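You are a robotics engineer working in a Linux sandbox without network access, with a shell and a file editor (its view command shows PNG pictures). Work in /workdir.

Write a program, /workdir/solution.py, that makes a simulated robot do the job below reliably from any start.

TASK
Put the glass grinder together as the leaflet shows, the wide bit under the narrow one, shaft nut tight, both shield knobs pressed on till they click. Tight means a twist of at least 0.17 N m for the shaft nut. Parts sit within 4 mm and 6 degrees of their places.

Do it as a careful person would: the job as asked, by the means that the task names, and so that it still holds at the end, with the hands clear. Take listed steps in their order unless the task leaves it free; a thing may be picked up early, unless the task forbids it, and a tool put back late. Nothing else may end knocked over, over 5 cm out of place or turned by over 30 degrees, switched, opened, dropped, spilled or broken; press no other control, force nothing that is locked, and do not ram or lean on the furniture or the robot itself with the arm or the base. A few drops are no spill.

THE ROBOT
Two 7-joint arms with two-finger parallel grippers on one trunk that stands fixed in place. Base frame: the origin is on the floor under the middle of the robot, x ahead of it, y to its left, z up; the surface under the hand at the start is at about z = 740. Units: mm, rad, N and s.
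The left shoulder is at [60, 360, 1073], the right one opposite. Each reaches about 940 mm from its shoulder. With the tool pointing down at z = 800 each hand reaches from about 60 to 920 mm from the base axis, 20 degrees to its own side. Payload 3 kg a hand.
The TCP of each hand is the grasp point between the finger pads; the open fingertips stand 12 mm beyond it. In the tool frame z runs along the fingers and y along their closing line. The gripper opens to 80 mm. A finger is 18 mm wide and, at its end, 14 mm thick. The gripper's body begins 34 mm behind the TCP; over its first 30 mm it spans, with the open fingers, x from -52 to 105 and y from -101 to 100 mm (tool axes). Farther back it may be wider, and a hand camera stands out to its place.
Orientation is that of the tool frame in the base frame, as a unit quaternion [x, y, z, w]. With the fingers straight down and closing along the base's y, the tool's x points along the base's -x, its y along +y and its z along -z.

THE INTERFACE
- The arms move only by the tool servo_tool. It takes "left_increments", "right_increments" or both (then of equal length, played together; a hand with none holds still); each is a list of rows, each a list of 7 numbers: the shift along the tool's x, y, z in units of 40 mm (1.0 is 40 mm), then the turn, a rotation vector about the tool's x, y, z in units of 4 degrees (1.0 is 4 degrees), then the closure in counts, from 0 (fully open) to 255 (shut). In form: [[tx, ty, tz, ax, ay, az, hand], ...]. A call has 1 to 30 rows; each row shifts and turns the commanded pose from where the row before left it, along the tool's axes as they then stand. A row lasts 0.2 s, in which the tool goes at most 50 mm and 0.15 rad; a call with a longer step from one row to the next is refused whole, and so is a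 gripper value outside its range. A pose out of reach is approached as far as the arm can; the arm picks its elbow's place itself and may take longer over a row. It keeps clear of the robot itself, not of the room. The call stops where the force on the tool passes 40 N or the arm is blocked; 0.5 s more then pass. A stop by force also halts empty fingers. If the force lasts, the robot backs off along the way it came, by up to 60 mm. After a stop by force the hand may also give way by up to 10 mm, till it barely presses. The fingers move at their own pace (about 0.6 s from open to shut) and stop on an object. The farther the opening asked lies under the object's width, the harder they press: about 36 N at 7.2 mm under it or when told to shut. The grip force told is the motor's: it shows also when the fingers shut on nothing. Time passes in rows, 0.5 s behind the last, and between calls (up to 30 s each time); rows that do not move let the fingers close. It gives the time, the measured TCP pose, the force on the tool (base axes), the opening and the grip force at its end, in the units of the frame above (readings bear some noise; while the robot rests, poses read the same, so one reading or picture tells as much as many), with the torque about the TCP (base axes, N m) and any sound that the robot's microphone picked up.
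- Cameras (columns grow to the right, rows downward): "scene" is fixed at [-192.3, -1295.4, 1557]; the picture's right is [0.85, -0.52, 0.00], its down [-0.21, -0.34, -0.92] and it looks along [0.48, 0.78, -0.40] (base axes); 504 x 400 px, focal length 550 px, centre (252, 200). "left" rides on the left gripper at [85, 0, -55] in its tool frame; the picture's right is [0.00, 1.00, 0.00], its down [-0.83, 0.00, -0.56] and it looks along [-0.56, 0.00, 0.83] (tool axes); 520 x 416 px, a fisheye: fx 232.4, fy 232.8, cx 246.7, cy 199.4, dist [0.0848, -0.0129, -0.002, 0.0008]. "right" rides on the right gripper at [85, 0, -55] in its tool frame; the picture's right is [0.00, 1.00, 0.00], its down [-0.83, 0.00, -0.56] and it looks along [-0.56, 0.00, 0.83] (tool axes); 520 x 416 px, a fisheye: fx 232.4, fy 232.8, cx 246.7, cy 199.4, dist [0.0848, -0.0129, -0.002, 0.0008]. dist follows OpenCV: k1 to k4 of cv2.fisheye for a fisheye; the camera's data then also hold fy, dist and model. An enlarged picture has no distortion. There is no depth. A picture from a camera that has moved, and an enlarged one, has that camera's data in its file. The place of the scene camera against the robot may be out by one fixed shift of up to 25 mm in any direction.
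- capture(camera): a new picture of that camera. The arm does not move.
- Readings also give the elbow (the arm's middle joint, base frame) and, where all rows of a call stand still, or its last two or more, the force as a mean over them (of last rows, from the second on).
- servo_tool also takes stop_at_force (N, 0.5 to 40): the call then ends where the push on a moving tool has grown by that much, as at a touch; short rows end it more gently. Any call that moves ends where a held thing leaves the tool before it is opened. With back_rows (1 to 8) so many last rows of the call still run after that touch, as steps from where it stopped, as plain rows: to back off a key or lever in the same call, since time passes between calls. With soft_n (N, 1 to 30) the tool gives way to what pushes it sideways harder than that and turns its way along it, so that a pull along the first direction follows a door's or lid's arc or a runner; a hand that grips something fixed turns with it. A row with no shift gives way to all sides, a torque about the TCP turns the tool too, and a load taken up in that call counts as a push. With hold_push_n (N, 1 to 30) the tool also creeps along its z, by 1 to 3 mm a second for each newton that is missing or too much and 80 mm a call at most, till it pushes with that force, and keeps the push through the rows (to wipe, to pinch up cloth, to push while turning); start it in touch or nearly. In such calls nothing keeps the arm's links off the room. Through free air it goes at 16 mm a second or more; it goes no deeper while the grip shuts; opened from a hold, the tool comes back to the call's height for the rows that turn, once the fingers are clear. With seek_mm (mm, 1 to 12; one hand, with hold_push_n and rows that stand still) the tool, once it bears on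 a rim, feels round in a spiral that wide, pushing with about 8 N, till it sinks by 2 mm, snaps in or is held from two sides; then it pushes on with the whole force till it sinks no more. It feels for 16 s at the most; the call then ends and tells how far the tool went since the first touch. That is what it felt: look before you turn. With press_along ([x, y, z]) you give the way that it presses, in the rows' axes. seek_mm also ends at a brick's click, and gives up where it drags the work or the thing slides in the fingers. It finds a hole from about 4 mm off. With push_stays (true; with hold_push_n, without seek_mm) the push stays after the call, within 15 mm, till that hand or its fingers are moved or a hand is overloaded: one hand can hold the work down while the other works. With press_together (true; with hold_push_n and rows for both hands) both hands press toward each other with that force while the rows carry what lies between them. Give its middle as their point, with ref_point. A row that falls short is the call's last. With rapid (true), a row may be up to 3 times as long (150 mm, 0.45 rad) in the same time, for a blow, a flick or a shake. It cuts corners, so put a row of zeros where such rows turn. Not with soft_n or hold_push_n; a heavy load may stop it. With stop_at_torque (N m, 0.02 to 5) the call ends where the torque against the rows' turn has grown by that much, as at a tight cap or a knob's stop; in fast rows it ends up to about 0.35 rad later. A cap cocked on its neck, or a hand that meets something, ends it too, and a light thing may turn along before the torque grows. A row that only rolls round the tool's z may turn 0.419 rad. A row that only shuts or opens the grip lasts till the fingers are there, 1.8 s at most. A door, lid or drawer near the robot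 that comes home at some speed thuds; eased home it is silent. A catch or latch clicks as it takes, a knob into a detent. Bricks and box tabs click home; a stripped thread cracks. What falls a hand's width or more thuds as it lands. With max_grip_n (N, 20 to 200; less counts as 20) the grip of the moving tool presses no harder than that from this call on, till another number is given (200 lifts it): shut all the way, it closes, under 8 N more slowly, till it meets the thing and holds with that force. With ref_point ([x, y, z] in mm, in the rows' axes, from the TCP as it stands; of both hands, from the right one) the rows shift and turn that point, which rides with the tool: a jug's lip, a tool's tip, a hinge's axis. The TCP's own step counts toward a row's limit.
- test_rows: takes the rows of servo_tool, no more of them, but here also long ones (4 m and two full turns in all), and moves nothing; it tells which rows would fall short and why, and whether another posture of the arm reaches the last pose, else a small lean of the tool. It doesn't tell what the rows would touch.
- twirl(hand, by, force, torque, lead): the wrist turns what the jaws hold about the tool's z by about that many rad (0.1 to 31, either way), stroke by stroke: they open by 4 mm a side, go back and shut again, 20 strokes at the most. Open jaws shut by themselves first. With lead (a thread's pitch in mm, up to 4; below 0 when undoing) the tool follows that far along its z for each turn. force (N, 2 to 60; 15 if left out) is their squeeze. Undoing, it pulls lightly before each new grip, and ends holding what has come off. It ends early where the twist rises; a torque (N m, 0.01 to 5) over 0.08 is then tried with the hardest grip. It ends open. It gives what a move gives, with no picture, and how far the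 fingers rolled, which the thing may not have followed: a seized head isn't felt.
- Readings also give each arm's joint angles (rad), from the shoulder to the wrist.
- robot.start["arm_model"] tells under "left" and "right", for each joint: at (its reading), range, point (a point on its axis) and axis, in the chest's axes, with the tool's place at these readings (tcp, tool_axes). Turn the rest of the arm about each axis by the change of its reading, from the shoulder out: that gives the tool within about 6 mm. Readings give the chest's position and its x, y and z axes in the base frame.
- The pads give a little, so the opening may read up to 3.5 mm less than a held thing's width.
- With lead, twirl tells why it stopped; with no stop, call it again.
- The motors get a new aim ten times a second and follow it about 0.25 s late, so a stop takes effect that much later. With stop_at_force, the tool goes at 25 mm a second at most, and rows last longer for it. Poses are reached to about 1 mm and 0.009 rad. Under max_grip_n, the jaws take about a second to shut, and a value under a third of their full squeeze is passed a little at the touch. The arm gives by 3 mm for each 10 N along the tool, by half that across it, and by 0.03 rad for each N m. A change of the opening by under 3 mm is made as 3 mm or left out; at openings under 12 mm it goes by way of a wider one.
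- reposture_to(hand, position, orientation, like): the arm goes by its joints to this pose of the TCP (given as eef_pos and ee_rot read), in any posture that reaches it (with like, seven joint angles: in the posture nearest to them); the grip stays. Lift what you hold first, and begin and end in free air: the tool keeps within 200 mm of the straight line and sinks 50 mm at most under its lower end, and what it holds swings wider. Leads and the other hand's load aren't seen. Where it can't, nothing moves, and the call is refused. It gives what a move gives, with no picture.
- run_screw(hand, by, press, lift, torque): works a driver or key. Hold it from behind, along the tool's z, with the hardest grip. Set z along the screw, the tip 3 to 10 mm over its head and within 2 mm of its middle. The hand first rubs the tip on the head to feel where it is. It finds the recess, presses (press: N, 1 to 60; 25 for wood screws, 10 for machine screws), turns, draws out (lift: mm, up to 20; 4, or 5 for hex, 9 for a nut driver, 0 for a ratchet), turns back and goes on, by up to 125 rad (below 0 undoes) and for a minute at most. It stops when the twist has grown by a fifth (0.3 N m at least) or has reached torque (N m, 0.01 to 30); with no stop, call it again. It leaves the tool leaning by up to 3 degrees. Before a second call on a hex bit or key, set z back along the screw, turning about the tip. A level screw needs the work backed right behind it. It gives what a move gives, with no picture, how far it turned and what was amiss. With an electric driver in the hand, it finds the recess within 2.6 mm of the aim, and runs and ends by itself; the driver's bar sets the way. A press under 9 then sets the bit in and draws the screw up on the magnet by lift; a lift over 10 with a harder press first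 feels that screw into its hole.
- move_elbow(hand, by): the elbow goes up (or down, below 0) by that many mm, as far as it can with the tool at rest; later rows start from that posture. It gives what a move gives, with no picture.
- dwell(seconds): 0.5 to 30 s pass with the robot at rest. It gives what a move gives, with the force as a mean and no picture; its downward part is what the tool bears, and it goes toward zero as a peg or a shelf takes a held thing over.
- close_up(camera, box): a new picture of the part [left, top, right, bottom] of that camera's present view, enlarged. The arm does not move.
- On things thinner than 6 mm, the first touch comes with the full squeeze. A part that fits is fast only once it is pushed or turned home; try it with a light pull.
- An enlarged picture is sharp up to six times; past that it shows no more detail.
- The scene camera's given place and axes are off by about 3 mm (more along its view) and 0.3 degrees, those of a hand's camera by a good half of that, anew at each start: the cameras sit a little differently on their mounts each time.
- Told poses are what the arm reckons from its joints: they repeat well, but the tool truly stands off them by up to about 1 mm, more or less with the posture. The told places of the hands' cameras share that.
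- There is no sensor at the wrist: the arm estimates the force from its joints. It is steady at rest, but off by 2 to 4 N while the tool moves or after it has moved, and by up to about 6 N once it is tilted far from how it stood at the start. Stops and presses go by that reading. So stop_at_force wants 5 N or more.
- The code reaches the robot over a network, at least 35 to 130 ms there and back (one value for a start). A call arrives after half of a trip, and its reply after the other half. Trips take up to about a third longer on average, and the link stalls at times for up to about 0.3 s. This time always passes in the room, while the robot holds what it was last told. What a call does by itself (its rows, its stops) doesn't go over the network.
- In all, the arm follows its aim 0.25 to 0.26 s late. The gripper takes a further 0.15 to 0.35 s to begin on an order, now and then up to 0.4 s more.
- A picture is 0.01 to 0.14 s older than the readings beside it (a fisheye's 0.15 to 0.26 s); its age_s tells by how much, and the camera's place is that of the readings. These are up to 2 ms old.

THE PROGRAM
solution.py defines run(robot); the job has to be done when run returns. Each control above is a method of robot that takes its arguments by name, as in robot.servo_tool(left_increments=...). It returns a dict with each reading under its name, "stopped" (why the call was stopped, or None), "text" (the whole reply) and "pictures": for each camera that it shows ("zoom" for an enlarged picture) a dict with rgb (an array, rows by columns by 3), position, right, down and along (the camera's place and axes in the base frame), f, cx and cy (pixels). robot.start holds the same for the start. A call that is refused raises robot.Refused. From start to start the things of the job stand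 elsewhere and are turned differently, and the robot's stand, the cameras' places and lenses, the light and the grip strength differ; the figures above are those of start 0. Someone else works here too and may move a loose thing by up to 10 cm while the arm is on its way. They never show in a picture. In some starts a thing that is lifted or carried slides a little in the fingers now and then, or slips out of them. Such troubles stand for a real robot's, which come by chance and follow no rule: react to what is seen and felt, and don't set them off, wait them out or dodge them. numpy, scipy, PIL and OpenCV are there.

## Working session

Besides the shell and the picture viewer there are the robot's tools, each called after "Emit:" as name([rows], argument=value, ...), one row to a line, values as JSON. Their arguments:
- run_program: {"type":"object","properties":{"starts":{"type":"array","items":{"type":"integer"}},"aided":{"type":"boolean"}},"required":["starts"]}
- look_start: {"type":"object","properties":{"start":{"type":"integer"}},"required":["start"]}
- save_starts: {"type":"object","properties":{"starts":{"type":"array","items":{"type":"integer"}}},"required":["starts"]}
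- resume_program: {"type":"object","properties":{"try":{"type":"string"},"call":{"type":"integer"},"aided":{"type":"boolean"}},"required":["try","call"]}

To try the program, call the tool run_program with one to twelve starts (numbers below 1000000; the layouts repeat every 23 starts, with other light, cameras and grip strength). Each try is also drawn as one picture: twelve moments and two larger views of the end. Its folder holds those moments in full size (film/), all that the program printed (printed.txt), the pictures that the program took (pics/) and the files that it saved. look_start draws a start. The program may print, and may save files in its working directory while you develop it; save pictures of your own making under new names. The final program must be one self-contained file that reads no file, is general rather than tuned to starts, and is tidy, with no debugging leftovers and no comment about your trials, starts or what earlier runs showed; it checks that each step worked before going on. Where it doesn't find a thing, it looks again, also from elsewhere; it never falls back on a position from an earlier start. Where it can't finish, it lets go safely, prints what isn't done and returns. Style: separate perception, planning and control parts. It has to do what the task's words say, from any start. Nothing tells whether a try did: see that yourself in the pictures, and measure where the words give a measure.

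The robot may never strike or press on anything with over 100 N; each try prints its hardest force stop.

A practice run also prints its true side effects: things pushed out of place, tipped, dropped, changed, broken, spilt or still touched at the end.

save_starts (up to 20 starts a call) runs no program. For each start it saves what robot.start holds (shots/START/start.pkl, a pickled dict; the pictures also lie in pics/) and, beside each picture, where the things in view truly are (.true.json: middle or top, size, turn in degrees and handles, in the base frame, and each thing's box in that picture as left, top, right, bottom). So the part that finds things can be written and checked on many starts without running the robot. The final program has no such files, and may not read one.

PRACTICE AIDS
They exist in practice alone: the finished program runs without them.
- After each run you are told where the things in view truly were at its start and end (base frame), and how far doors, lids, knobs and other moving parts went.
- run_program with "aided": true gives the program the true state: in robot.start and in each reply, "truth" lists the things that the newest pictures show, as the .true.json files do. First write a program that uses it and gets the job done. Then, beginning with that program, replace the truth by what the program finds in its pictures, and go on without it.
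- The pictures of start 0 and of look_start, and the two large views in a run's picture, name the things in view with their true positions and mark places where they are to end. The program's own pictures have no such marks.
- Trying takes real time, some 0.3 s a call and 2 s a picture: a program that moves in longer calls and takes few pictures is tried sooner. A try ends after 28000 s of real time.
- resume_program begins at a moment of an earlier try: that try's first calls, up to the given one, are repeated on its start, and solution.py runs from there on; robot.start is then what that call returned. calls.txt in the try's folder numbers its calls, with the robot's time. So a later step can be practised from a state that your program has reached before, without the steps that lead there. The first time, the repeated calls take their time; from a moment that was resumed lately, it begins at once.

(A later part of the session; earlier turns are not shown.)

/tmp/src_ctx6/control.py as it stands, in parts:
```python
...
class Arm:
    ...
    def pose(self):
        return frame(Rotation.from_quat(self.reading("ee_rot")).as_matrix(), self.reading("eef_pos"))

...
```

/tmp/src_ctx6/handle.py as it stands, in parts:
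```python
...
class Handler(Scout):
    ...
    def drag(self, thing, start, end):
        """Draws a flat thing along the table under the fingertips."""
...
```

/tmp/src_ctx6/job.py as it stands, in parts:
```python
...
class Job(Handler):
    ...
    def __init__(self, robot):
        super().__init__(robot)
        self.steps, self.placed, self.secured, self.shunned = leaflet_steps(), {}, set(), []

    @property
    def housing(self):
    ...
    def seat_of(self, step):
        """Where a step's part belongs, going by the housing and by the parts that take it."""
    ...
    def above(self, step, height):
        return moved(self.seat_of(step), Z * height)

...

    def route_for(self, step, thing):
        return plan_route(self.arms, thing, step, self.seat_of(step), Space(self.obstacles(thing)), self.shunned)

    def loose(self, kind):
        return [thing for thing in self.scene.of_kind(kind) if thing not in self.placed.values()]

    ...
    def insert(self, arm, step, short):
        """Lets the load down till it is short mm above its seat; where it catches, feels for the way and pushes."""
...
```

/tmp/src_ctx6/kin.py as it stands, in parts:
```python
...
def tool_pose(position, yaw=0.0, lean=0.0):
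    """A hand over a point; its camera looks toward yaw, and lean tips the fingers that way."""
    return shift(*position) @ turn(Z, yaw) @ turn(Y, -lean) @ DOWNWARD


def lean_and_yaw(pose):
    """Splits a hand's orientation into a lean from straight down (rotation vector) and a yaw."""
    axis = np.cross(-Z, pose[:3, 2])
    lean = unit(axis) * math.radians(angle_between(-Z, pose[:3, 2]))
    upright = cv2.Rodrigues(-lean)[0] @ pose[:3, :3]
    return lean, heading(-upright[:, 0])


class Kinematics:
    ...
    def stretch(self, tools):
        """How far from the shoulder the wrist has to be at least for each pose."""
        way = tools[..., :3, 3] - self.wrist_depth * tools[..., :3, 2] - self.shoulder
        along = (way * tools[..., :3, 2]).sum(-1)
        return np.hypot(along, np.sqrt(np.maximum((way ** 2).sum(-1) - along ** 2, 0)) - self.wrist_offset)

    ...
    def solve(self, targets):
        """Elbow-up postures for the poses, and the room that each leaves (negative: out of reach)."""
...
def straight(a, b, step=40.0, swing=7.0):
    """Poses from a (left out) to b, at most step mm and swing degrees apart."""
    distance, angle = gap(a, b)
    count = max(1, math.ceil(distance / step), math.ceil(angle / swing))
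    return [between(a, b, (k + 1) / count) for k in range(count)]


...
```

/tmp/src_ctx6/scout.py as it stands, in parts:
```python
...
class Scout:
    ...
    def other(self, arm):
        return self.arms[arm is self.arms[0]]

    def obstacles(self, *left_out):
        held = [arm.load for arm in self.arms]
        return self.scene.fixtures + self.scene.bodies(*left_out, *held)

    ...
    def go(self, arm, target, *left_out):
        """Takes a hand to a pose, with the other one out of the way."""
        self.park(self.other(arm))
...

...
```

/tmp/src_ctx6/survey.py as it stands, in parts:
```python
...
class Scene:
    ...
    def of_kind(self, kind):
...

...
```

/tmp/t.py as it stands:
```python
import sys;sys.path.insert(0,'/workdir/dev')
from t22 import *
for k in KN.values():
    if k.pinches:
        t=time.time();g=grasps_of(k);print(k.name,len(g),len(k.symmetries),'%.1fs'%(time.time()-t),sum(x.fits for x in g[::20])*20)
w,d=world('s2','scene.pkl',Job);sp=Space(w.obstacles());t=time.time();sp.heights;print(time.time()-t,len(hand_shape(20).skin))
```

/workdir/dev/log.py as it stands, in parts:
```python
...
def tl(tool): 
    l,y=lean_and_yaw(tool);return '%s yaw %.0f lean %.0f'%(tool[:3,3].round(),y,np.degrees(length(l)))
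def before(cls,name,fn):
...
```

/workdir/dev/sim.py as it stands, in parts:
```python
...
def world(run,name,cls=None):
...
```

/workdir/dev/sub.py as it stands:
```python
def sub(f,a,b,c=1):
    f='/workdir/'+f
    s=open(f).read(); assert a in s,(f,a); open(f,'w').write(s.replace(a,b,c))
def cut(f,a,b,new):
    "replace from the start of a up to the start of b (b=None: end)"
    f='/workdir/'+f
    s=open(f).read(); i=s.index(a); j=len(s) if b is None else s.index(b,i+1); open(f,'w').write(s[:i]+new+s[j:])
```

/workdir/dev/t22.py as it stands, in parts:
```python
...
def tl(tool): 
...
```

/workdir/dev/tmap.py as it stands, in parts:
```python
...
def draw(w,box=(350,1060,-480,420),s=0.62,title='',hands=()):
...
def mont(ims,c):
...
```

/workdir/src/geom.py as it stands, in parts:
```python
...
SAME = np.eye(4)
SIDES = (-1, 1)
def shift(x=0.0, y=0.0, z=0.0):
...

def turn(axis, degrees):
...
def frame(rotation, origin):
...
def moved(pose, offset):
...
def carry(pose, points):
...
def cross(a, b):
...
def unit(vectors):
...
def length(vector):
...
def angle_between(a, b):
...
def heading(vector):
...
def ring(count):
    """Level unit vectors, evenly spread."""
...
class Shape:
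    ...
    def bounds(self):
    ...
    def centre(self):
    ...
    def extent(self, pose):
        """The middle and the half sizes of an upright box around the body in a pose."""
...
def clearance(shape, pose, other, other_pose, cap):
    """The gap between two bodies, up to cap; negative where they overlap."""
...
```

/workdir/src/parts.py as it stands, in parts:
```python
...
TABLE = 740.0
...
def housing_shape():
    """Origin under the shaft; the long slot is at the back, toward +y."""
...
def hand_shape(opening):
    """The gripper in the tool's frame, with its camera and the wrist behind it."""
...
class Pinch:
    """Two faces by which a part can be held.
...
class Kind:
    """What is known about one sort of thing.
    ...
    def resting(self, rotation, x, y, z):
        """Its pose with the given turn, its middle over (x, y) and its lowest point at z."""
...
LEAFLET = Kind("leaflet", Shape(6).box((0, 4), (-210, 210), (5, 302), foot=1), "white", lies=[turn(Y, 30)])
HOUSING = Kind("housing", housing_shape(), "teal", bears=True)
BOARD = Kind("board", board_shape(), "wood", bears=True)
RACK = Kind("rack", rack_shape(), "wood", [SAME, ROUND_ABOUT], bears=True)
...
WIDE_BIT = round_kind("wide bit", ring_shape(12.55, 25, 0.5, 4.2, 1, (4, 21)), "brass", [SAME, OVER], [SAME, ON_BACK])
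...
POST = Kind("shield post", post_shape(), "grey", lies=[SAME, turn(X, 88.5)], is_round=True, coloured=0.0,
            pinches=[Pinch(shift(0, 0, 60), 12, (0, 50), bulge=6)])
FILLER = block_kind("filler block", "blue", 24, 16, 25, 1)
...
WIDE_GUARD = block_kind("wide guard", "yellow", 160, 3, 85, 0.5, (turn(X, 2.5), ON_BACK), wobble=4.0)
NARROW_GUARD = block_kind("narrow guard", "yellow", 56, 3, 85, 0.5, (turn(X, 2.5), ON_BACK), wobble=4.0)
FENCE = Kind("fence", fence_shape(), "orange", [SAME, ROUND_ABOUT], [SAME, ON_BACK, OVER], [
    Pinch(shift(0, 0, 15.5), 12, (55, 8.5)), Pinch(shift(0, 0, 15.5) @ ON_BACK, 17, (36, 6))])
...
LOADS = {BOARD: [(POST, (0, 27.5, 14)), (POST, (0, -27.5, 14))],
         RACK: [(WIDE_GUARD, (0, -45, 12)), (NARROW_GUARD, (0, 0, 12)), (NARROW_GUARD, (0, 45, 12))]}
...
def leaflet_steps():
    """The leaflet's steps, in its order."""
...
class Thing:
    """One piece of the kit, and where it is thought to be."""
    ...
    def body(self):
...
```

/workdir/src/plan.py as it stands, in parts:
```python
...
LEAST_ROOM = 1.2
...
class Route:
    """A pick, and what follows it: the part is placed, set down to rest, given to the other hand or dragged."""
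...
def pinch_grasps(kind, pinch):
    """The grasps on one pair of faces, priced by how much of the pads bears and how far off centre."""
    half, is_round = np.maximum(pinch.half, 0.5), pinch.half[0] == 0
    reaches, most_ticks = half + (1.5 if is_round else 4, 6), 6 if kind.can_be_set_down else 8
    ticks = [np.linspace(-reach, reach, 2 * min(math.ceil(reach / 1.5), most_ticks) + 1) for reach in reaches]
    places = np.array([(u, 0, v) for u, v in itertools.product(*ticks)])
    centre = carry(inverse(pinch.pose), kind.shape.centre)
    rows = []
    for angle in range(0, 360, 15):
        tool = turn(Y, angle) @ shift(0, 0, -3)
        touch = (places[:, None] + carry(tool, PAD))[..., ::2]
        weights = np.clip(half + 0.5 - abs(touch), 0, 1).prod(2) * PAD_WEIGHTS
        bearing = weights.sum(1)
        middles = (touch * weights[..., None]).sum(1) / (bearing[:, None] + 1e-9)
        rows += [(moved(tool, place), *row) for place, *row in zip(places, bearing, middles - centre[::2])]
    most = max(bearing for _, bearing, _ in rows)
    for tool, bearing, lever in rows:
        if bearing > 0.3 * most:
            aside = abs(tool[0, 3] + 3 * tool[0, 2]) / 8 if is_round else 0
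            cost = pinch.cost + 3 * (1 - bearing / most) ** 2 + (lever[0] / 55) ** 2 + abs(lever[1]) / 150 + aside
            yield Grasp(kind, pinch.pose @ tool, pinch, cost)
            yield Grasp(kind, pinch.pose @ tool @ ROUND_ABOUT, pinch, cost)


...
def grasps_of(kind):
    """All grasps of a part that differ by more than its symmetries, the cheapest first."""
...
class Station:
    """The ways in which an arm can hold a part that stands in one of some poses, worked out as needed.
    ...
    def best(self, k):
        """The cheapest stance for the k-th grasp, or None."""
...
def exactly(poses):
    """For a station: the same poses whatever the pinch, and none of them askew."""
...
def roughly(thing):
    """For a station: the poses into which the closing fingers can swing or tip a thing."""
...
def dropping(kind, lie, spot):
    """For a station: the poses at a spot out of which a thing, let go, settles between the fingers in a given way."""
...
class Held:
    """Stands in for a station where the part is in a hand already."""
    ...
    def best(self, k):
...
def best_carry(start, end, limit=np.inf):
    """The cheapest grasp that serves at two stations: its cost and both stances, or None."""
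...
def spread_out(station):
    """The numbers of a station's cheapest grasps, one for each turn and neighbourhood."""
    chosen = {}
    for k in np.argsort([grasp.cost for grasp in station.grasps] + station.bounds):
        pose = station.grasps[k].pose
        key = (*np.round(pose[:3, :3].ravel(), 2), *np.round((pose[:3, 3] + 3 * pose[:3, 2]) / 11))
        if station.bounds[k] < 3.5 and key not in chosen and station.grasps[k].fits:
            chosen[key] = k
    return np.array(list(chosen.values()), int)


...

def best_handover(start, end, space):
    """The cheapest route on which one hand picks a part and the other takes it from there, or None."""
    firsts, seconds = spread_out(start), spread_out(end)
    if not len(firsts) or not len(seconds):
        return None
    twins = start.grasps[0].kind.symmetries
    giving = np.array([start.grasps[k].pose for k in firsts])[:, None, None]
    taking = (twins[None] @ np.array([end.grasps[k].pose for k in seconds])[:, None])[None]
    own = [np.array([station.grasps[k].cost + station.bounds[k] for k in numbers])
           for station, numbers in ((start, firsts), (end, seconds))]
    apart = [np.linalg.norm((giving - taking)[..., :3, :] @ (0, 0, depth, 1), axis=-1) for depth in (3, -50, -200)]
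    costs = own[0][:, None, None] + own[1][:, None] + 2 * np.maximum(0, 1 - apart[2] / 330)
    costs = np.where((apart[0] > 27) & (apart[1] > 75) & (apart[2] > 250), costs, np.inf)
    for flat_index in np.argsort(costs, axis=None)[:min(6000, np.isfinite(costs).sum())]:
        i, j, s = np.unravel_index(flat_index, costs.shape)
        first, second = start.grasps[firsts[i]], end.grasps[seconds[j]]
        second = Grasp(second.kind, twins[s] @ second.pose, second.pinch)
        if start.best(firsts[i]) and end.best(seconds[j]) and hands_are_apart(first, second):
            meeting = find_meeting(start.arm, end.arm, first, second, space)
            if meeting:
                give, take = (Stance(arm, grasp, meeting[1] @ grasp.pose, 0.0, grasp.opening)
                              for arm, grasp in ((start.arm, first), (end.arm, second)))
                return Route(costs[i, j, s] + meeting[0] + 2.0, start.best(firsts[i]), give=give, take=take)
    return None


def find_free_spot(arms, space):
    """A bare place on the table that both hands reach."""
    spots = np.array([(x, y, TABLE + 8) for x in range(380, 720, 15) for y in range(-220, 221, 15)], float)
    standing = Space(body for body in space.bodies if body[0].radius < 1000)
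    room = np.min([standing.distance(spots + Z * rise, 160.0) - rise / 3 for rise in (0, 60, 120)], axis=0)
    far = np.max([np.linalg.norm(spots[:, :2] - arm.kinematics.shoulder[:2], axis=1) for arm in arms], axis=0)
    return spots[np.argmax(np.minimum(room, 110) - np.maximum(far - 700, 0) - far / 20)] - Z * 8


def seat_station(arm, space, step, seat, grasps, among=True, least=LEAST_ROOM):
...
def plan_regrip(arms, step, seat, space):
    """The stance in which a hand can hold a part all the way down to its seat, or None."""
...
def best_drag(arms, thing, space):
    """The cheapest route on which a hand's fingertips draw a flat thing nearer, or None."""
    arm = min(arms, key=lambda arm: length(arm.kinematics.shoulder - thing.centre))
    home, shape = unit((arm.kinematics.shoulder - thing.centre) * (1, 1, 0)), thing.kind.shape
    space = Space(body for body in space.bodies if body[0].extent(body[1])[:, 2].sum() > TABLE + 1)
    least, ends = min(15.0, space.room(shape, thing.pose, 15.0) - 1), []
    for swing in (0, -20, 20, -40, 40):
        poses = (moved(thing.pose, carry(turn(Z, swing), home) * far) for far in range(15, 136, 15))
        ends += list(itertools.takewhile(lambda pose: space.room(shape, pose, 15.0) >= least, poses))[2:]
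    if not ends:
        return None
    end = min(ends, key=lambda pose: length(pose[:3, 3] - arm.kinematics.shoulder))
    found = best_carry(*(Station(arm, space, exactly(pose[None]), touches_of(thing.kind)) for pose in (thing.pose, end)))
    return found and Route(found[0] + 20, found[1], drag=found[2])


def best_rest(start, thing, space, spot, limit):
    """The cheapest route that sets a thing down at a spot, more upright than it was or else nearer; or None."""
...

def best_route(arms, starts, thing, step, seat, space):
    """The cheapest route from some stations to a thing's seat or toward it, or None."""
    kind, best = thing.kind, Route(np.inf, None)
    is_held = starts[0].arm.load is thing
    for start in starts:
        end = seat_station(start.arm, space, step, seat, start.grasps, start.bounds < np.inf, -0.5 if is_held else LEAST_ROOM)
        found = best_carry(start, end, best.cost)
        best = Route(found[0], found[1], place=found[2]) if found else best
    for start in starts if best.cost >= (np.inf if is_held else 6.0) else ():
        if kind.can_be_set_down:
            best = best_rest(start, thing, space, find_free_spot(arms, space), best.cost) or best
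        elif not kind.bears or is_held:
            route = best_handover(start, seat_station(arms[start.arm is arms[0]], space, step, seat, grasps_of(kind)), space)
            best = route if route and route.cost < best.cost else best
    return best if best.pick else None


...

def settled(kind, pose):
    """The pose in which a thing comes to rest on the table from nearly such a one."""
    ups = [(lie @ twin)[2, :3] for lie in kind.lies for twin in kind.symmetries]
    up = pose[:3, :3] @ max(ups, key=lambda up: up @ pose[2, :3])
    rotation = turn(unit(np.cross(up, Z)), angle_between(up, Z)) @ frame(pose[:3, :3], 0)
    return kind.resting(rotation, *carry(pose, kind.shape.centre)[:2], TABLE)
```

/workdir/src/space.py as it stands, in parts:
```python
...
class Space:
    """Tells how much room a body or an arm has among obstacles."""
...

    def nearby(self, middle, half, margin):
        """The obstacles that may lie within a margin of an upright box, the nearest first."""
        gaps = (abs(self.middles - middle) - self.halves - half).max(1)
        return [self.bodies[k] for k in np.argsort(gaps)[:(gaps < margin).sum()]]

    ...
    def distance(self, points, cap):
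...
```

```bash
cd /workdir/dev; cp sub.py /tmp/sub.py; python3 /tmp/t.py | tail -12; timeout 500 python3 t22.py s0 s1 s2
```

```text
shaft seal 1587 48 0.2s 1600
wide bit 1515 48 0.2s 1520
narrow bit 1575 48 0.2s 1580
shaft nut 1585 48 0.2s 1600
shield knob 3002 24 0.2s 3020
shield post 1800 24 0.1s 980
filler block 3236 4 0.4s 3240
wick sponge 3620 4 0.4s 3420
wide guard 2700 4 0.3s 820
narrow guard 4256 4 0.4s 2380
fence 9072 2 0.5s 4620
0.23369407653808594 1496
s0 tray:l1 seal:l1>regrip block:rr9>lr4>l1(38s) sponge:lr6>l1(10s) bit:l2 bit:l1 nut:rr3>l1 grid:l1 grid:l2 fence:r2 guard:r3 guard:r1 guard:l5 post:r1 post:l1 shield:l0 knob:r1 knob:l2
s1 tray:l1 seal:l1>regrip block:l2 sponge:r6 bit:NONE(9s) bit:l1 nut:l1 grid:l1 grid:l1 fence:r2 guard:rh4 guard:rh4 guard:r1 post:l1 post:r1 shield:l0 knob:l1 knob:r1
s2 tray:l1 seal:NONE>regrip block:rr6>l1(8s) sponge:l0 bit:l2 bit:NONE nut:l1 grid:l1 grid:l2 fence:r2 guard:r4 guard:rh5 guard:r4 post:l1 post:r1 shield:l0 knob:l2 knob:NONE
```

```bash
cd /workdir/dev; cat > pa.sh <<'E'
#!/bin/sh
cd /workdir/dev
python3 ${1:-t22.py} s0 s1 s2 s3 s4 s5 s6 s7 s8 s9 s10 s11 > /tmp/p1.txt 2>&1 &
python3 ${1:-t22.py} s12 s13 s14 s15 s16 s17 s18 s19 s20 s21 s22 > /tmp/p2.txt 2>&1; wait
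cat /tmp/p1.txt /tmp/p2.txt | python3 -c "
import sys,re
for l in sys.stdin:
    w=l.split();print(w[0],*[x for x in w[1:] if not re.fullmatch(r'\w+:[lr]h?[0-5](>regrip)?',x)])"
E
chmod +x pa.sh; timeout 570 ./pa.sh
```

```text
s0 block:rr9>lr4>l1(37s) sponge:lr6>l1(10s) nut:rr3>l1
s1 sponge:r6 bit:NONE(8s)
s2 seal:NONE>regrip block:rr6>l1(8s) bit:NONE knob:l2(6s) knob:NONE
s3 block:rr10>r4 bit:lr13>NONE(15s)
s4 bit:l2(7s) grid:ld22>l1
s5 block:NONE(7s) bit:lr6>l2 nut:rr5>l1
s6 block:rr5>l1(10s) bit:l3(11s) grid:ld23>l2
s7 block:rr3>l1 nut:rr4>l1
s8 seal:NONE>regrip block:lr6>r1 sponge:rr10>rr5>l0(20s) bit:NONE nut:rr4>l1 grid:ld23>l1
s9 seal:NONE>regrip grid:ld23>l2
s10 block:rr2>l1 bit:rr6>r2 grid:ld23>l2
s11 sponge:rr3>l0 bit:r6 grid:ld23>l1
s12 grid:ld22>l1 fence:r6
s13 block:rr7>r1 sponge:l6(7s) nut:lr4>l1 grid:ld22>l2 fence:MISSING
s14 block:lr4>l1
s15 sponge:lr6>l0
s16 block:NONE(8s) sponge:lr8>l0(11s) grid:ld22>l2 knob:r6
s17 seal:rr4>l1>regrip nut:rr3>l1 grid:ld23>l1
s18 seal:NONE>regrip(15s) sponge:lr2>l0 fence:NONE
s19 grid:ld22>l2
s20 bit:NONE(12s) knob:r6(32s) knob:NONE(24s)
s21 seal:rr4>l1>regrip sponge:rr3>l0 grid:ld22>l2
s22 bit:l4(8s) grid:ld23>NONE knob:r1(8s)
```

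```bash
cd /workdir/dev; python3 - <<'E'
from tmap import *
ims=[draw(world(r,'scene.pkl')[0],title=r) for r in 's13 s15 s16 s18 s20'.split()]
ims.append(draw(world('s22','scene.pkl')[0],box=(350,1060,-100,800),title='s22'))
mont(ims,3)
for r in 's2 s3 s18 s20 s13'.split():
    w,d=world(r,'scene.pkl')
    print(r,[(t.kind.name,t.centre.round().tolist(),round(angle_between(t.pose[:3,2],Z)),round(heading(t.pose[:3,2]))) for t in w.scene.things if t.kind.shape.radius<58 and t.kind is not NARROW_GUARD and 10<angle_between(t.pose[:3,2],Z)<170])
E
```

```text
s2 [('narrow bit', [591.0, 97.0, 748.0], 90, -87)]
s3 [('filler block', [586.0, 90.0, 748.0], 90, 72), ('narrow bit', [723.0, 83.0, 748.0], 90, 30)]
s18 [('fence', [746.0, 14.0, 754.0], 91, -69), ('shaft seal', [572.0, 31.0, 752.0], 90, -83)]
s20 [('narrow bit', [563.0, -329.0, 749.0], 90, -86)]
s13 [('filler block', [650.0, -62.0, 752.0], 90, 92)]
```

View /tmp/m.png

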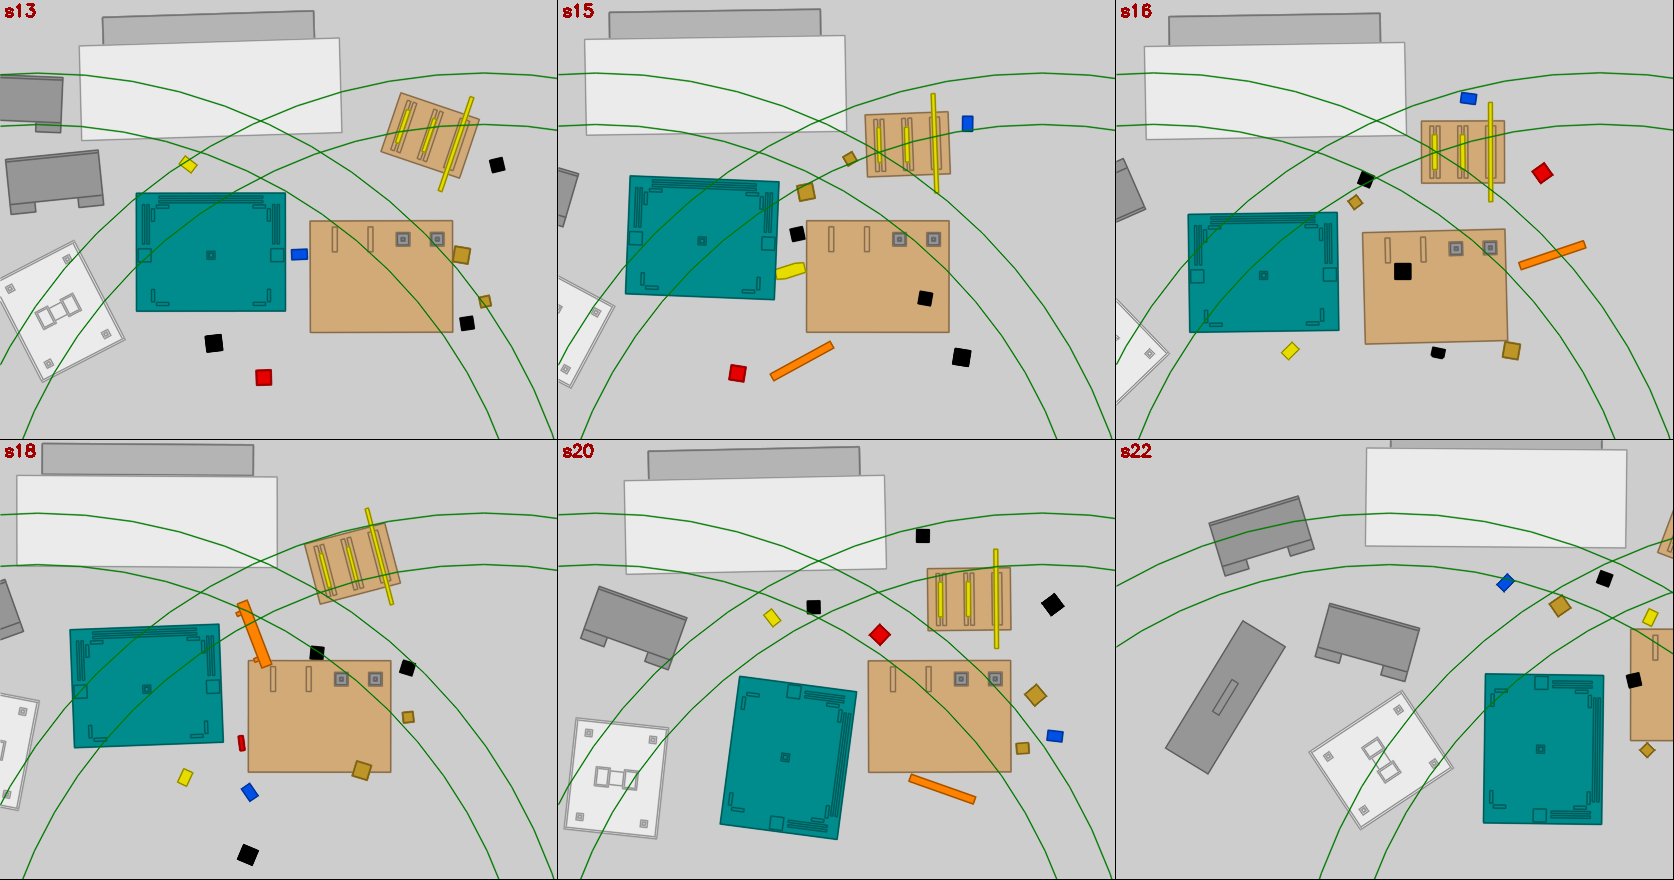

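```bash
cd /workdir/dev; cat > t23.py <<'E'
from t22 import *
def setup(run,k,which=0):
    w,d=world(run,'scene.pkl',Job);step=w.steps[k]
    for s in w.steps[:k]:
        th=w.loose(s.kind)[0];th.pose=w.seat_of(s);w.placed[s]=th
    th=w.loose(step.kind)[which];return w,step,th,Space(w.obstacles(th))
def why(run,k,which=0):
    w,step,th,sp=setup(run,k,which);print(run,step.name,th.centre.round(),[(t.kind.name,round(clearance(*th.body,*t.body,60.))) for t in w.scene.things if t is not th and clearance(*th.body,*t.body,60.)<60])
    for arm in w.arms:
        st=Station(arm,sp,roughly(th),grasps_of(th.kind),part=th.body)
        ks=np.argsort(st.bounds)[:np.isfinite(st.bounds).sum()];ok=[k for k in ks[:400] if st.best(k)]
        print('  ',arm.name,len(ks),len(ok),[(tl(st.best(k).tool),st.grasps[k].width,round(st.best(k).cost,1)) for k in ok[:2]],'dist %.0f'%length((th.centre-arm.kinematics.shoulder)[:2]))
if __name__=='__main__':
    for a in sys.argv[1:]: r,*k=a.split(',');why(r,*map(int,k))
E
python3 t23.py s20,5 s3,5 s2,5 s18,9 s18,1 s20,17 s2,17; python3 - <<'E'
from t23 import *
w,step,th,sp=setup('s20',5);spot=find_free_spot(w.arms,sp);print(spot)
th.pose=moved(th.pose,(spot-th.centre)*(1,1,0))
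arm=w.arms[1];st=Station(arm,sp,exactly(th.pose@th.kind.symmetries),grasps_of(th.kind))
en=Station(arm,sp,dropping(th.kind,SAME,spot),st.grasps)
ks=np.flatnonzero(np.isfinite(st.bounds+en.bounds));print(np.isfinite(st.bounds).sum(),np.isfinite(en.bounds).sum(),len(ks),sum(bool(st.best(k)) for k in ks),sum(bool(en.best(k)) for k in ks))
print(best_carry(st,en))
E
```

```text
s20 narrow bit [ 563. -329.  749.] [('board', 8)]
   left 291 0 [] dist 853
   right 123 9 [('[ 564. -339.  753.] yaw -86 lean 0', 17, np.float64(1.1)), ('[ 564. -339.  753.] yaw 94 lean 0', 17, np.float64(1.1))] dist 504
s3 narrow bit [723.  83. 748.] [('board', 12)]
   left 357 139 [('[722.  89. 757.] yaw -87 lean 28', np.float64(20.0), np.float64(5.0)), ('[721.  91. 756.] yaw -76 lean 15', np.float64(20.0), np.float64(2.4))] dist 718
   right 330 59 [('[722.  85. 757.] yaw 98 lean 6', np.float64(20.0), np.float64(5.3)), ('[721.  87. 757.] yaw 98 lean 6', np.float64(20.0), np.float64(5.3))] dist 797
s2 narrow bit [591.  97. 748.] [('housing', 25), ('board', 16)]
   left 72 0 [] dist 593
   right 72 0 [] dist 700
s18 fence [746.  14. 754.] [('leaflet', 53), ('housing', 33), ('board', -1)]
   left 35 6 [('[726.  -1. 768.] yaw -162 lean 18', 17, np.float64(4.0)), ('[726.  -1. 768.] yaw 18 lean 18', 17, np.float64(3.9))] dist 769
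   right 85 0 [] dist 781
s18 shaft seal [572.  31. 752.] [('housing', 25), ('board', 6), ('filler block', 54)]
   left 213 8 [('[571.  35. 756.] yaw -83 lean 15', 24, np.float64(1.6)), ('[571.  35. 757.] yaw -83 lean 15', 24, np.float64(1.5))] dist 609
   right 213 9 [('[571.  35. 756.] yaw -83 lean 15', 24, np.float64(1.8)), ('[571.  35. 757.] yaw -83 lean 15', 24, np.float64(1.7))] dist 644
s20 shield knob [ 906. -168.  748.] [('rack', 43)]
   left 0 0 [] dist 998
   right 39 13 [('[ 903. -169.  759.] yaw -158 lean 30', 20, np.float64(3.4)), ('[ 903. -169.  757.] yaw -158 lean 30', 20, np.float64(3.8))] dist 868
s2 shield knob [656.  10. 762.] [('board', 0)]
   left 94 46 [('[656.  10. 771.] yaw 52 lean 15', 20, np.float64(1.5)), ('[656.  10. 771.] yaw -113 lean 15', 20, np.float64(0.7))] dist 691
   right 95 64 [('[655.   8. 773.] yaw 67 lean 0', 20, np.float64(0.1)), ('[657.  12. 773.] yaw 67 lean 0', 20, np.float64(0.2))] dist 701
[ 380. -160.  740.]
453 198 0 0 0
None
```

```bash
cd /workdir/dev; cat > /tmp/ed.py <<'E'
from sub import *
sub('src/plan.py',"half + (1.5 if is_round else 4, 6), 6 if","half + (5.5 if is_round else 4, 6), 6 if")
E
python3 /tmp/ed.py; python3 /tmp/t.py | sed -n 4,9p; (timeout 280 python3 t22.py s1 s2 s3 s8 > /tmp/p1.txt &  timeout 280 python3 t22.py s9 s18 s20 s22 >/tmp/p2.txt; wait); cat /tmp/p1.txt /tmp/p2.txt
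```

```text
shaft seal 2059 48 0.3s 2060
wide bit 1899 48 0.3s 1900
narrow bit 1959 48 0.3s 1960
shaft nut 2017 48 0.3s 2020
shield knob 3818 24 0.2s 3820
shield post 3176 24 0.2s 1800
s1 tray:l1 seal:l1>regrip block:l2 sponge:r6 bit:NONE(13s) bit:l1 nut:l1 grid:l1 grid:l1 fence:r2 guard:rh4 guard:rh4 guard:r1 post:l1(6s) post:r1 shield:l0 knob:l1 knob:r1
s2 tray:l1 seal:NONE>regrip(6s) block:rr6>l1(8s) sponge:l0 bit:l2 bit:r5 nut:l1 grid:l1 grid:l2 fence:r2 guard:r4 guard:rh5 guard:r4 post:l1 post:r1 shield:l0 knob:l2(7s) knob:NONE(7s)
s3 tray:l1 seal:l2>regrip block:rr10>r4 sponge:l0 bit:l2 bit:l9(7s) nut:l2 grid:l2 grid:l4 fence:l1 guard:r3 guard:r2 guard:rh4 post:r1 post:l1 shield:l0 knob:l1 knob:l2
s8 tray:l1 seal:NONE>regrip block:lr6>r1 sponge:rr10>rr5>l0(22s) bit:NONE bit:l1 nut:rr4>l1 grid:l2 grid:ld23>l1 fence:r1 guard:r2 guard:r2 guard:r0 post:l1 post:r1 shield:l0 knob:l2 knob:l2
s9 tray:l1 seal:NONE>regrip(7s) block:l2 sponge:l0 bit:l2 bit:l2 nut:l2 grid:l1 grid:ld23>l2 fence:l1 guard:l4 guard:l2 guard:r1 post:l1 post:l1 shield:l0 knob:l2 knob:l5
s18 tray:l1 seal:r5>regrip(11s) block:r4 sponge:lr2>l0 bit:l2 bit:r1 nut:l1 grid:l2 grid:l2 fence:NONE guard:r4 guard:rh4 guard:r1 post:l1 post:r1 shield:l0 knob:r3 knob:r2
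s20 tray:l1 seal:r1>regrip block:r1 sponge:l2 bit:r2 bit:r5 nut:r1 grid:l2 grid:l3 fence:l1 guard:r0 guard:r0 guard:r0 post:r1(7s) post:r1 shield:l2 knob:r6(49s) knob:NONE(41s)
s22 tray:l1 seal:r1>regrip(7s) block:l1 sponge:r2 bit:l2 bit:l4(11s) nut:r1 grid:l2 grid:ld23>NONE fence:r1 guard:r1 guard:r2 guard:r4 post:r1 post:r1 shield:l0 knob:r1(10s) knob:r4(7s)
```

```bash
cd /workdir/dev; cat > /tmp/ed.py <<'E'
from sub import *
sub('src/parts.py','''HOUSING = Kind("housing", housing_shape(), "teal", bears=True)''','''HOUSING = Kind("housing", housing_shape(), "teal", bears=True, pinches=[
    Pinch(shift(0, 0, 122) @ turn(Z, yaw), 8, (0, 26)) for yaw in range(0, 180, 30)])''')
sub('src/plan.py','''        if station.bounds[k] < 3.5 and key''','''        if station.bounds[k] < station.bounds.min() + 4 and key''')
cut('src/plan.py','def best_route',None,'''def settled(kind, pose):
    """The pose in which a thing comes to rest on the table from nearly such a one."""
    ups = [(lie @ twin)[2, :3] for lie in kind.lies for twin in kind.symmetries]
    up = pose[:3, :3] @ max(ups, key=lambda up: up @ pose[2, :3])
    rotation = turn(unit(np.cross(up, Z)), angle_between(up, Z)) @ frame(pose[:3, :3], 0)
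    return kind.resting(rotation, *carry(pose, kind.shape.centre)[:2], TABLE)


def best_route(arms, starts, thing, step, seat, space, spot):
    """The cheapest route from some stations to a thing's seat or toward it, or None; without a step, to the spot."""
    kind, best = thing.kind, Route(np.inf, None)
    is_held = starts[0].arm.load is thing
    for start in starts if step else ():
        end = seat_station(start.arm, space, step, seat, start.grasps, start.bounds < np.inf, -0.5 if is_held else LEAST_ROOM)
        found = best_carry(start, end, best.cost)
        best = Route(found[0], found[1], place=found[2]) if found else best
    for start in starts if best.cost >= (np.inf if is_held else 6.0) else ():
        if kind.can_be_set_down:
            best = best_rest(start, thing, space, spot, best.cost) or best
        elif not kind.bears or is_held:
            route = best_handover(start, seat_station(arms[start.arm is arms[0]], space, step, seat, grasps_of(kind)), space)
            best = route if route and route.cost < best.cost else best
    return best if best.pick else None


def standing(arms, thing, space, shunned=()):
    """Each arm's station for a thing just as it stands."""
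    return [Station(arm, space, exactly(thing.pose @ thing.kind.symmetries), grasps_of(thing.kind), shunned=shunned)
            for arm in arms]


def plan_route(arms, thing, step, seat, space, spot, shunned):
    """How to bring a thing, held or not, to its seat or nearer to it; None if no hand can do that."""
    held = [Held(arm) for arm in arms if arm.load is thing]
    route = best_route(arms, held or standing(arms, thing, space, shunned), thing, step, seat, space, spot)
    if held or route and route.pick.cost < 4:
        return route
    if thing.kind.bears:
        return route or best_drag(arms, thing, space)
    starts = [Station(arm, space, roughly(thing), grasps_of(thing.kind), shunned=shunned, part=thing.body) for arm in arms]
    return best_route(arms, starts, thing, step, seat, space, spot) or route


def displaced(things, way):
    return [(thing.kind.shape, moved(thing.pose, way)) for thing in things]


def plan_slide(arms, group, handle, way, bodies):
    """The stance in which a hand can take a group of things by one of them and slide it some way, or None."""
    rest = [thing for thing in group if thing is not handle]
    starts, ends = (standing(arms, Thing(handle.kind, moved(handle.pose, offset)), Space(bodies + displaced(rest, offset)))
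                    for offset in (0 * way, way))
    found = [found for pair in zip(starts, ends) if (found := best_carry(*pair))]
    for _, stance, _ in sorted(found, key=lambda found: found[0]):
        hand, space = hand_shape(stance.opening), Space(bodies)
        if all(space.room(hand, tool, 3.0) >= 3 for tool in straight(stance.tool, moved(stance.tool, way), 15.0)):
            return stance
    return None


def plan_room(arms, thing, groups, scene):
    """The least slide of a neighbouring group after which a hand can pick a thing, or None.

    The groups come with their handles and the directions in which they can go. It returns the group, its handle,
    the way, and the small things that have to be taken out of that way first.
    """
    small, options = [other for other in scene.things if other.kind.can_be_set_down and other is not thing], []
    for group, handle, directions in groups:
        firm = Space(standing_fixtures(scene) + scene.bodies(*small, *group))
        least = min(firm.room(*member.body, 6.0) for member in group) - 1
        for direction in directions if clearance(*thing.body, *group[0].body, 150.0) < 150 else ():
            in_the_way = set()
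            for far in range(15, 226, 15):
                there = Space(displaced(group, direction * far))
                if min(firm.room(*body, 6.0) for body in there.bodies) < least:
                    break
                in_the_way |= {other for other in small if other not in group and there.room(*other.body, 3.0) < 3}
                options.append((far + 80 * len(in_the_way), group, handle, direction * far, list(in_the_way)))
    for _, group, handle, way, in_the_way in sorted(options, key=lambda option: option[0]):
        bodies = scene.fixtures + scene.bodies(thing, *group, *in_the_way)
        stations = standing(arms, thing, Space(bodies + displaced(group, way - 12 * unit(way))))
        if any(best_carry(station, station, 9.0) for station in stations) and plan_slide(arms, group, handle, way, bodies):
            return group, handle, way, in_the_way
    return None
''')
sub('src/plan.py','firm = Space(standing_fixtures(scene) + scene.bodies(*small, *group))','firm = Space(scene.fixtures + scene.bodies(*small, *group)).above_table()')
sub('src/plan.py','''    space = Space(body for body in space.bodies if body[0].extent(body[1])[:, 2].sum() > TABLE + 1)
''','''    space = space.above_table()
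''')
sub('src/plan.py','''    standing = Space(body for body in space.bodies if body[0].radius < 1000)
    room = np.min([standing.distance(spots + Z * rise, 160.0) - rise / 3 for rise in (0, 60, 120)], axis=0)''','''    space = space.above_table()
    room = np.min([space.distance(spots + Z * rise, 160.0) - rise / 3 for rise in (0, 60, 120)], axis=0)''')
sub('src/space.py','''    def nearby(self''','''    def above_table(self):
        return Space(itertools.compress(self.bodies, self.middles[:, 2] > TABLE))

    def nearby(self''')
cut('src/job.py','    def route_for','    def loose','''    def route_for(self, step, thing, bodies=None):
        """The route of a thing to a step's seat, or to a free spot if there is no step."""
        bodies = bodies or self.obstacles(thing)
        spot = find_free_spot(self.arms, Space(bodies + [(kind.shape, pose) for kind, pose in self.homes.items()]))
        return plan_route(self.arms, thing, step, step and self.above(step, step.short), Space(bodies), spot, self.shunned)

    def slidable(self):
        """The groups of things that can be slid aside, each with its handle and the directions in which it can go."""
        groups = [([self.housing, *self.placed.values()], self.housing, ring(12))]
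        rack = self.scene.of_kind(RACK) + self.loose(WIDE_GUARD) + self.loose(NARROW_GUARD)
        if len(rack) == 1 + len(LOADS[RACK]):
            groups.append((rack, rack[2], [side * unit(rack[0].pose[:3, 1] * (1, 1, 0)) for side in SIDES]))
        return groups

''')
sub('src/job.py','''        self.steps, self.placed, self.secured, self.shunned = leaflet_steps(), {}, set(), []
''','''        self.steps, self.placed, self.secured, self.shunned = leaflet_steps(), {}, set(), []
        self.homes, self.vetted = {}, set()
''')
E
python3 /tmp/ed.py; cat > t22.py <<'E'
from sim import *
from job import *
def tl(tool): 
    l,y=lean_and_yaw(tool);return '%s yaw %.0f lean %.0f'%(tool[:3,3].round(),y,np.degrees(length(l)))
def desc(r): return r and ('%.1f'%r.cost,r.pick.arm.name,tl(r.pick.tool),'rest '+tl(r.rest.tool) if r.rest else 'handover' if r.take else 'drag '+tl(r.drag.tool) if r.drag else 'direct '+tl(r.place.tool))
def tag(r): return r.pick.arm.name[0]+('r' if r.rest else 'h' if r.take else 'd' if r.drag else '')+'%.0f'%r.cost
def bring(w,th,tags,depth=0):
    r=w.route_for(None,th);group=None
    if not r and not depth:
        room=plan_room(w.arms,th,w.slidable(),w.scene)
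        if not room: tags.append('NOROOM');return
        group,h,way,bl=room;w.homes[group[0].kind]=group[0].pose
        for b in bl: tags.append('['+b.kind.name.split()[-1]);bring(w,b,tags,1)
        tags.append('%s%s'%(group[0].kind.name,way[:2].round().astype(int).tolist()))
        for t in group: t.pose=moved(t.pose,way)
        r=w.route_for(None,th)
    if r: tags.append(tag(r));th.pose=settled(th.kind,r.rest.part)
    else: tags.append('FAIL')
    if group:
        if not plan_slide(w.arms,group,h,-way,w.obstacles(*group)): tags.append('NOBACK')
        for t in group: t.pose=moved(t.pose,-way)
def plan_all(run,name,verbose=False,w=None):
    w=w or world(run,name,Job)[0];out=[];imagined={}
    for step in w.steps:
        th=next((t for t in w.loose(step.kind) if t not in imagined),None);t=time.time()
        if th is None: continue
        if th.kind.can_be_set_down:
            bodies=w.scene.fixtures+[(t.kind.shape,imagined.get(t,t.pose)) for t in w.scene.things if t is not th]
            if not w.route_for(step,th,bodies):
                tags=[];bring(w,th,tags);out.append('OUT-%s:%s(%.0fs)'%(step.name.split()[-1],'>'.join(tags).replace(' ',''),time.time()-t))
        imagined[th]=w.seat_of(step)
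    for step in w.steps:
        t=time.time();tags=[]
        if not w.loose(step.kind): out.append(step.name+':MISSING');continue
        for k in range(4):
            rs=[(w.route_for(step,th),th) for th in w.loose(step.kind)];ok=[x for x in rs if x[0]]
            if not ok: tags.append('NONE');th=rs[0][1];break
            r,th=min(ok,key=lambda x:x[0].cost)
            if verbose: print(step.name,desc(r))
            tags.append(tag(r))
            if r.rest: th.pose=settled(th.kind,r.rest.part)
            elif r.drag: th.pose=r.drag.part
            else: break
        if step.short: tags.append('regrip' if plan_regrip(w.arms,step,w.seat_of(step),Space(w.obstacles(th))) else 'NOREGRIP')
        th.pose=w.seat_of(step);w.placed[step]=th
        out.append('%s:%s%s'%(step.name.split()[-1],'>'.join(tags),'(%.0fs)'%(time.time()-t) if time.time()-t>15 else ''))
    print(run,' '.join(out),flush=True)
if __name__=='__main__':
    for run in sys.argv[1:]: plan_all(run,'scene.pkl')
E
cat > pa.sh <<'E'
#!/bin/bash
cd /workdir/dev
L=${@:-$(seq 0 22)}
for k in $L; do echo s$k; done | xargs -P2 -n1 python3 t22.py 2>&1 | python3 -c "
import sys,re
for l in sys.stdin:
    w=l.split();print(*w[:1],*[x for x in w[1:] if not re.fullmatch(r'\w+:[lr]h?[0-5](>regrip)?',x)],flush=True)"
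E
timeout 570 ./pa.sh 1 2 5 8 9 16 18 20 22
```

```text
s2 OUT-seal:housing[-29,8]>lr5(13s) OUT-knob:housing[-29,8]>lr4(19s) block:rr6>l1
s1 OUT-bit:NOROOM(31s) sponge:r6 bit:NONE
s5 OUT-block:NOROOM(16s) block:NONE nut:rr5>l1
s9 OUT-seal:lr6(4s) grid:ld23>l2
s8 OUT-seal:housing[8,29]>rr5(9s) OUT-bit:[sponge>lr10>[knob>rr4>housing[-43,12]>lr3(37s) block:lr6>r1 sponge:lr5>l0 nut:rr4>l1 grid:ld23>l1
s18 sponge:lr2>l0 fence:NONE
s16 OUT-block:NOROOM(16s) block:NONE sponge:lr8>l0 grid:ld22>l2
s22 grid:ld23>NONE
s20 OUT-knob:lr4(43s)
```

```bash
cd /workdir/dev; cat > /tmp/t.py <<'E'
import sys;sys.path.insert(0,'/workdir/dev')
from t23 import *
for run,kind,gi in (('s16',FILLER,1),('s5',FILLER,1)):
    w,d=world(run,'scene.pkl',Job);th=w.loose(kind)[0];group,h,dirs=w.slidable()[gi]
    print(run,th.centre,heading(th.pose[:3,0]),dirs)
    b=w.scene.fixtures+w.scene.bodies(th,*group)
    for name,f in (('exact',exactly(th.pose@kind.symmetries)),('rough',roughly(th))):
        st=Station(w.arms[1],Space(b),f,grasps_of(kind),part=th.body);r=best_carry(st,st);print(name,np.isfinite(st.bounds).sum(),r and (r[0],tl(r[1].tool)))
    for far in (60,100,140,180,220):
        way=dirs[0]*far
        st=Station(w.arms[1],Space(b+displaced(group,way)),roughly(th),grasps_of(kind),part=th.body);r=best_carry(st,st)
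        print(way.round(),r and (r[0],tl(r[1].tool)),bool(plan_slide(w.arms,group,h,way,b)))
w,d=world('s1','scene.pkl',Job);th=w.loose(WIDE_BIT)[0];kind=WIDE_BIT
for skip in ([],[HOUSING],[LEAFLET],[POST],[HOUSING,POST],[HOUSING,POST,FENCE,BOARD]):
    b=w.scene.fixtures+[t.body for t in w.scene.things if t is not th and t.kind not in skip]
    for arm in w.arms:
        st=Station(arm,Space(b),roughly(th),grasps_of(kind),part=th.body);r=best_carry(st,st);print([k.name for k in skip],arm.name,r and (round(r[0],1),tl(r[1].tool)))
E
python3 /tmp/t.py
```

```text
s16 [ 901.93 -147.82  750.78] 82.2048069408671 [array([ 0., -1.,  0.]), array([-0.,  1., -0.])]
exact 64 None
rough 166 (np.float64(9.326570393744609), '[ 896. -154.  765.] yaw -101 lean 36')
[  0. -60.   0.] None True
[   0. -100.    0.] None True
[   0. -140.    0.] None True
[   0. -180.    0.] (np.float64(9.326570393744609), '[ 896. -154.  765.] yaw -101 lean 36') True
[   1. -220.    0.] (np.float64(9.326570393744609), '[ 896. -154.  765.] yaw -101 lean 36') True
s5 [ 917.76 -208.62  752.36] 152.0722558774663 [array([ 0.01, -1.  ,  0.  ]), array([-0.01,  1.  , -0.  ])]
exact 30 None
rough 190 (np.float64(7.0695314704989105), '[ 912. -214.  763.] yaw -123 lean 47')
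[  1. -60.   0.] None True
[   1. -100.    0.] None True
[   2. -140.    0.] (np.float64(7.0695314704989105), '[ 912. -214.  763.] yaw -123 lean 47') True
[   2. -180.    0.] (np.float64(7.0695314704989105), '[ 912. -214.  763.] yaw -123 lean 47') True
[   3. -220.    0.] (np.float64(7.0695314704989105), '[ 912. -214.  763.] yaw -123 lean 47') True
[] left None
[] right None
['housing'] left (np.float64(4.0), '[832. -29. 760.] yaw -18 lean 30')
['housing'] right (np.float64(2.9), '[832. -30. 763.] yaw 177 lean 30')
['leaflet'] left None
['leaflet'] right None
['shield post'] left None
['shield post'] right (np.float64(6.4), '[833. -31. 769.] yaw -123 lean 45')
['housing', 'shield post'] left (np.float64(4.0), '[832. -29. 760.] yaw -18 lean 30')
['housing', 'shield post'] right (np.float64(2.6), '[832. -30. 760.] yaw -168 lean 30')
['housing', 'shield post', 'fence', 'board'] left (np.float64(3.9), '[832. -29. 760.] yaw -18 lean 30')
['housing', 'shield post', 'fence', 'board'] right (np.float64(2.0), '[833. -30. 760.] yaw 27 lean 30')
```

```bash
cd /workdir/dev; cat > /tmp/t.py <<'E'
import sys;sys.path.insert(0,'/workdir/dev')
from t23 import *
w,d=world('s16','scene.pkl',Job);kind=FILLER;th=w.loose(kind)[0];group,h,dirs=w.slidable()[1]
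b=w.scene.fixtures+w.scene.bodies(th,*group);arm=w.arms[1];print(th.pose,arm.kinematics.shoulder)
st=Station(arm,Space(b),roughly(th),grasps_of(kind),part=th.body);r=best_carry(st,st);print(r[1].tool,r[1].grasp.width,arm.kinematics.stretch(r[1].tool))
for lean in (20,30,45,55):
  for yaw,l in ((14,lean),(194,-lean),(-8,lean),(172,-lean)):
    T=tool_pose((897,-149,762),yaw,l);j,s=arm.kinematics.solve([T]);print(yaw,l,round(arm.kinematics.stretch(T)),s.round(2),j[0].round(2),'room %.1f'%Space(b).room(hand_shape(33),T,20))
E
python3 /tmp/t.py
```

```text
[[   0.14   -0.99   -0.    901.94]
 [   0.99    0.14    0.   -147.83]
 [  -0.     -0.      1.    738.28]
 [   0.      0.      0.      1.  ]] [  60.44 -359.88 1073.  ]
[[   0.09    0.92    0.37  896.03]
 [   0.85   -0.27    0.45 -153.83]
 [   0.51    0.27   -0.81  764.87]
 [   0.      0.      0.      1.  ]] 16 709.4945417759552
14 20 724 [-0.65] [ 0.25  1.53 -0.    0.56 -0.    0.82  0.  ] room 2.4
194 -20 724 [-0.65] [ 0.25  1.53 -0.    0.56 -0.    0.82 -3.14] room 2.4
-8 20 728 [-1.55] [ 0.28  1.47 -0.04  0.56 -0.14  0.82  0.5 ] room -4.9
172 -20 728 [-1.57] [ 0.28  1.46 -0.04  0.56 -0.14  0.82 -2.64] room -4.9
14 30 705 [0.38] [ 0.25  1.35 -0.    0.87 -0.    0.4   0.  ] room 3.6
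194 -30 705 [0.38] [ 0.25  1.35 -0.    0.87 -0.    0.4  -3.14] room 3.6
-8 30 710 [0.33] [ 0.27  1.38 -0.03  0.78 -0.35  0.52  0.68] room -4.9
172 -30 710 [0.33] [ 0.27  1.38 -0.03  0.78 -0.35  0.52 -2.46] room -4.9
14 45 692 [0.38] [ 0.25  1.35 -0.    1.02 -0.   -0.01  0.01] room -19.0
194 -45 692 [0.38] [ 0.25  1.35 -0.    1.02 -0.   -0.01 -3.13] room 7.2
-8 45 695 [0.38] [ 0.34  1.35 -0.22  0.93 -0.71  0.21  1.16] room -19.0
172 -45 695 [0.38] [ 0.34  1.35 -0.22  0.93 -0.71  0.21 -1.98] room -4.9
14 55 695 [0.31] [ 0.25  1.42 -0.01  0.99  0.01 -0.23  0.  ] room -37.3
194 -55 695 [0.31] [ 0.25  1.42 -0.01  0.99  0.01 -0.23 -3.14] room -1.5
-8 55 692 [0.26] [ 0.6   1.47 -0.72  1.   -0.4  -0.    1.32] room -37.3
172 -55 692 [0.26] [ 0.6   1.47 -0.72  1.   -0.4  -0.   -1.82] room -4.6
```

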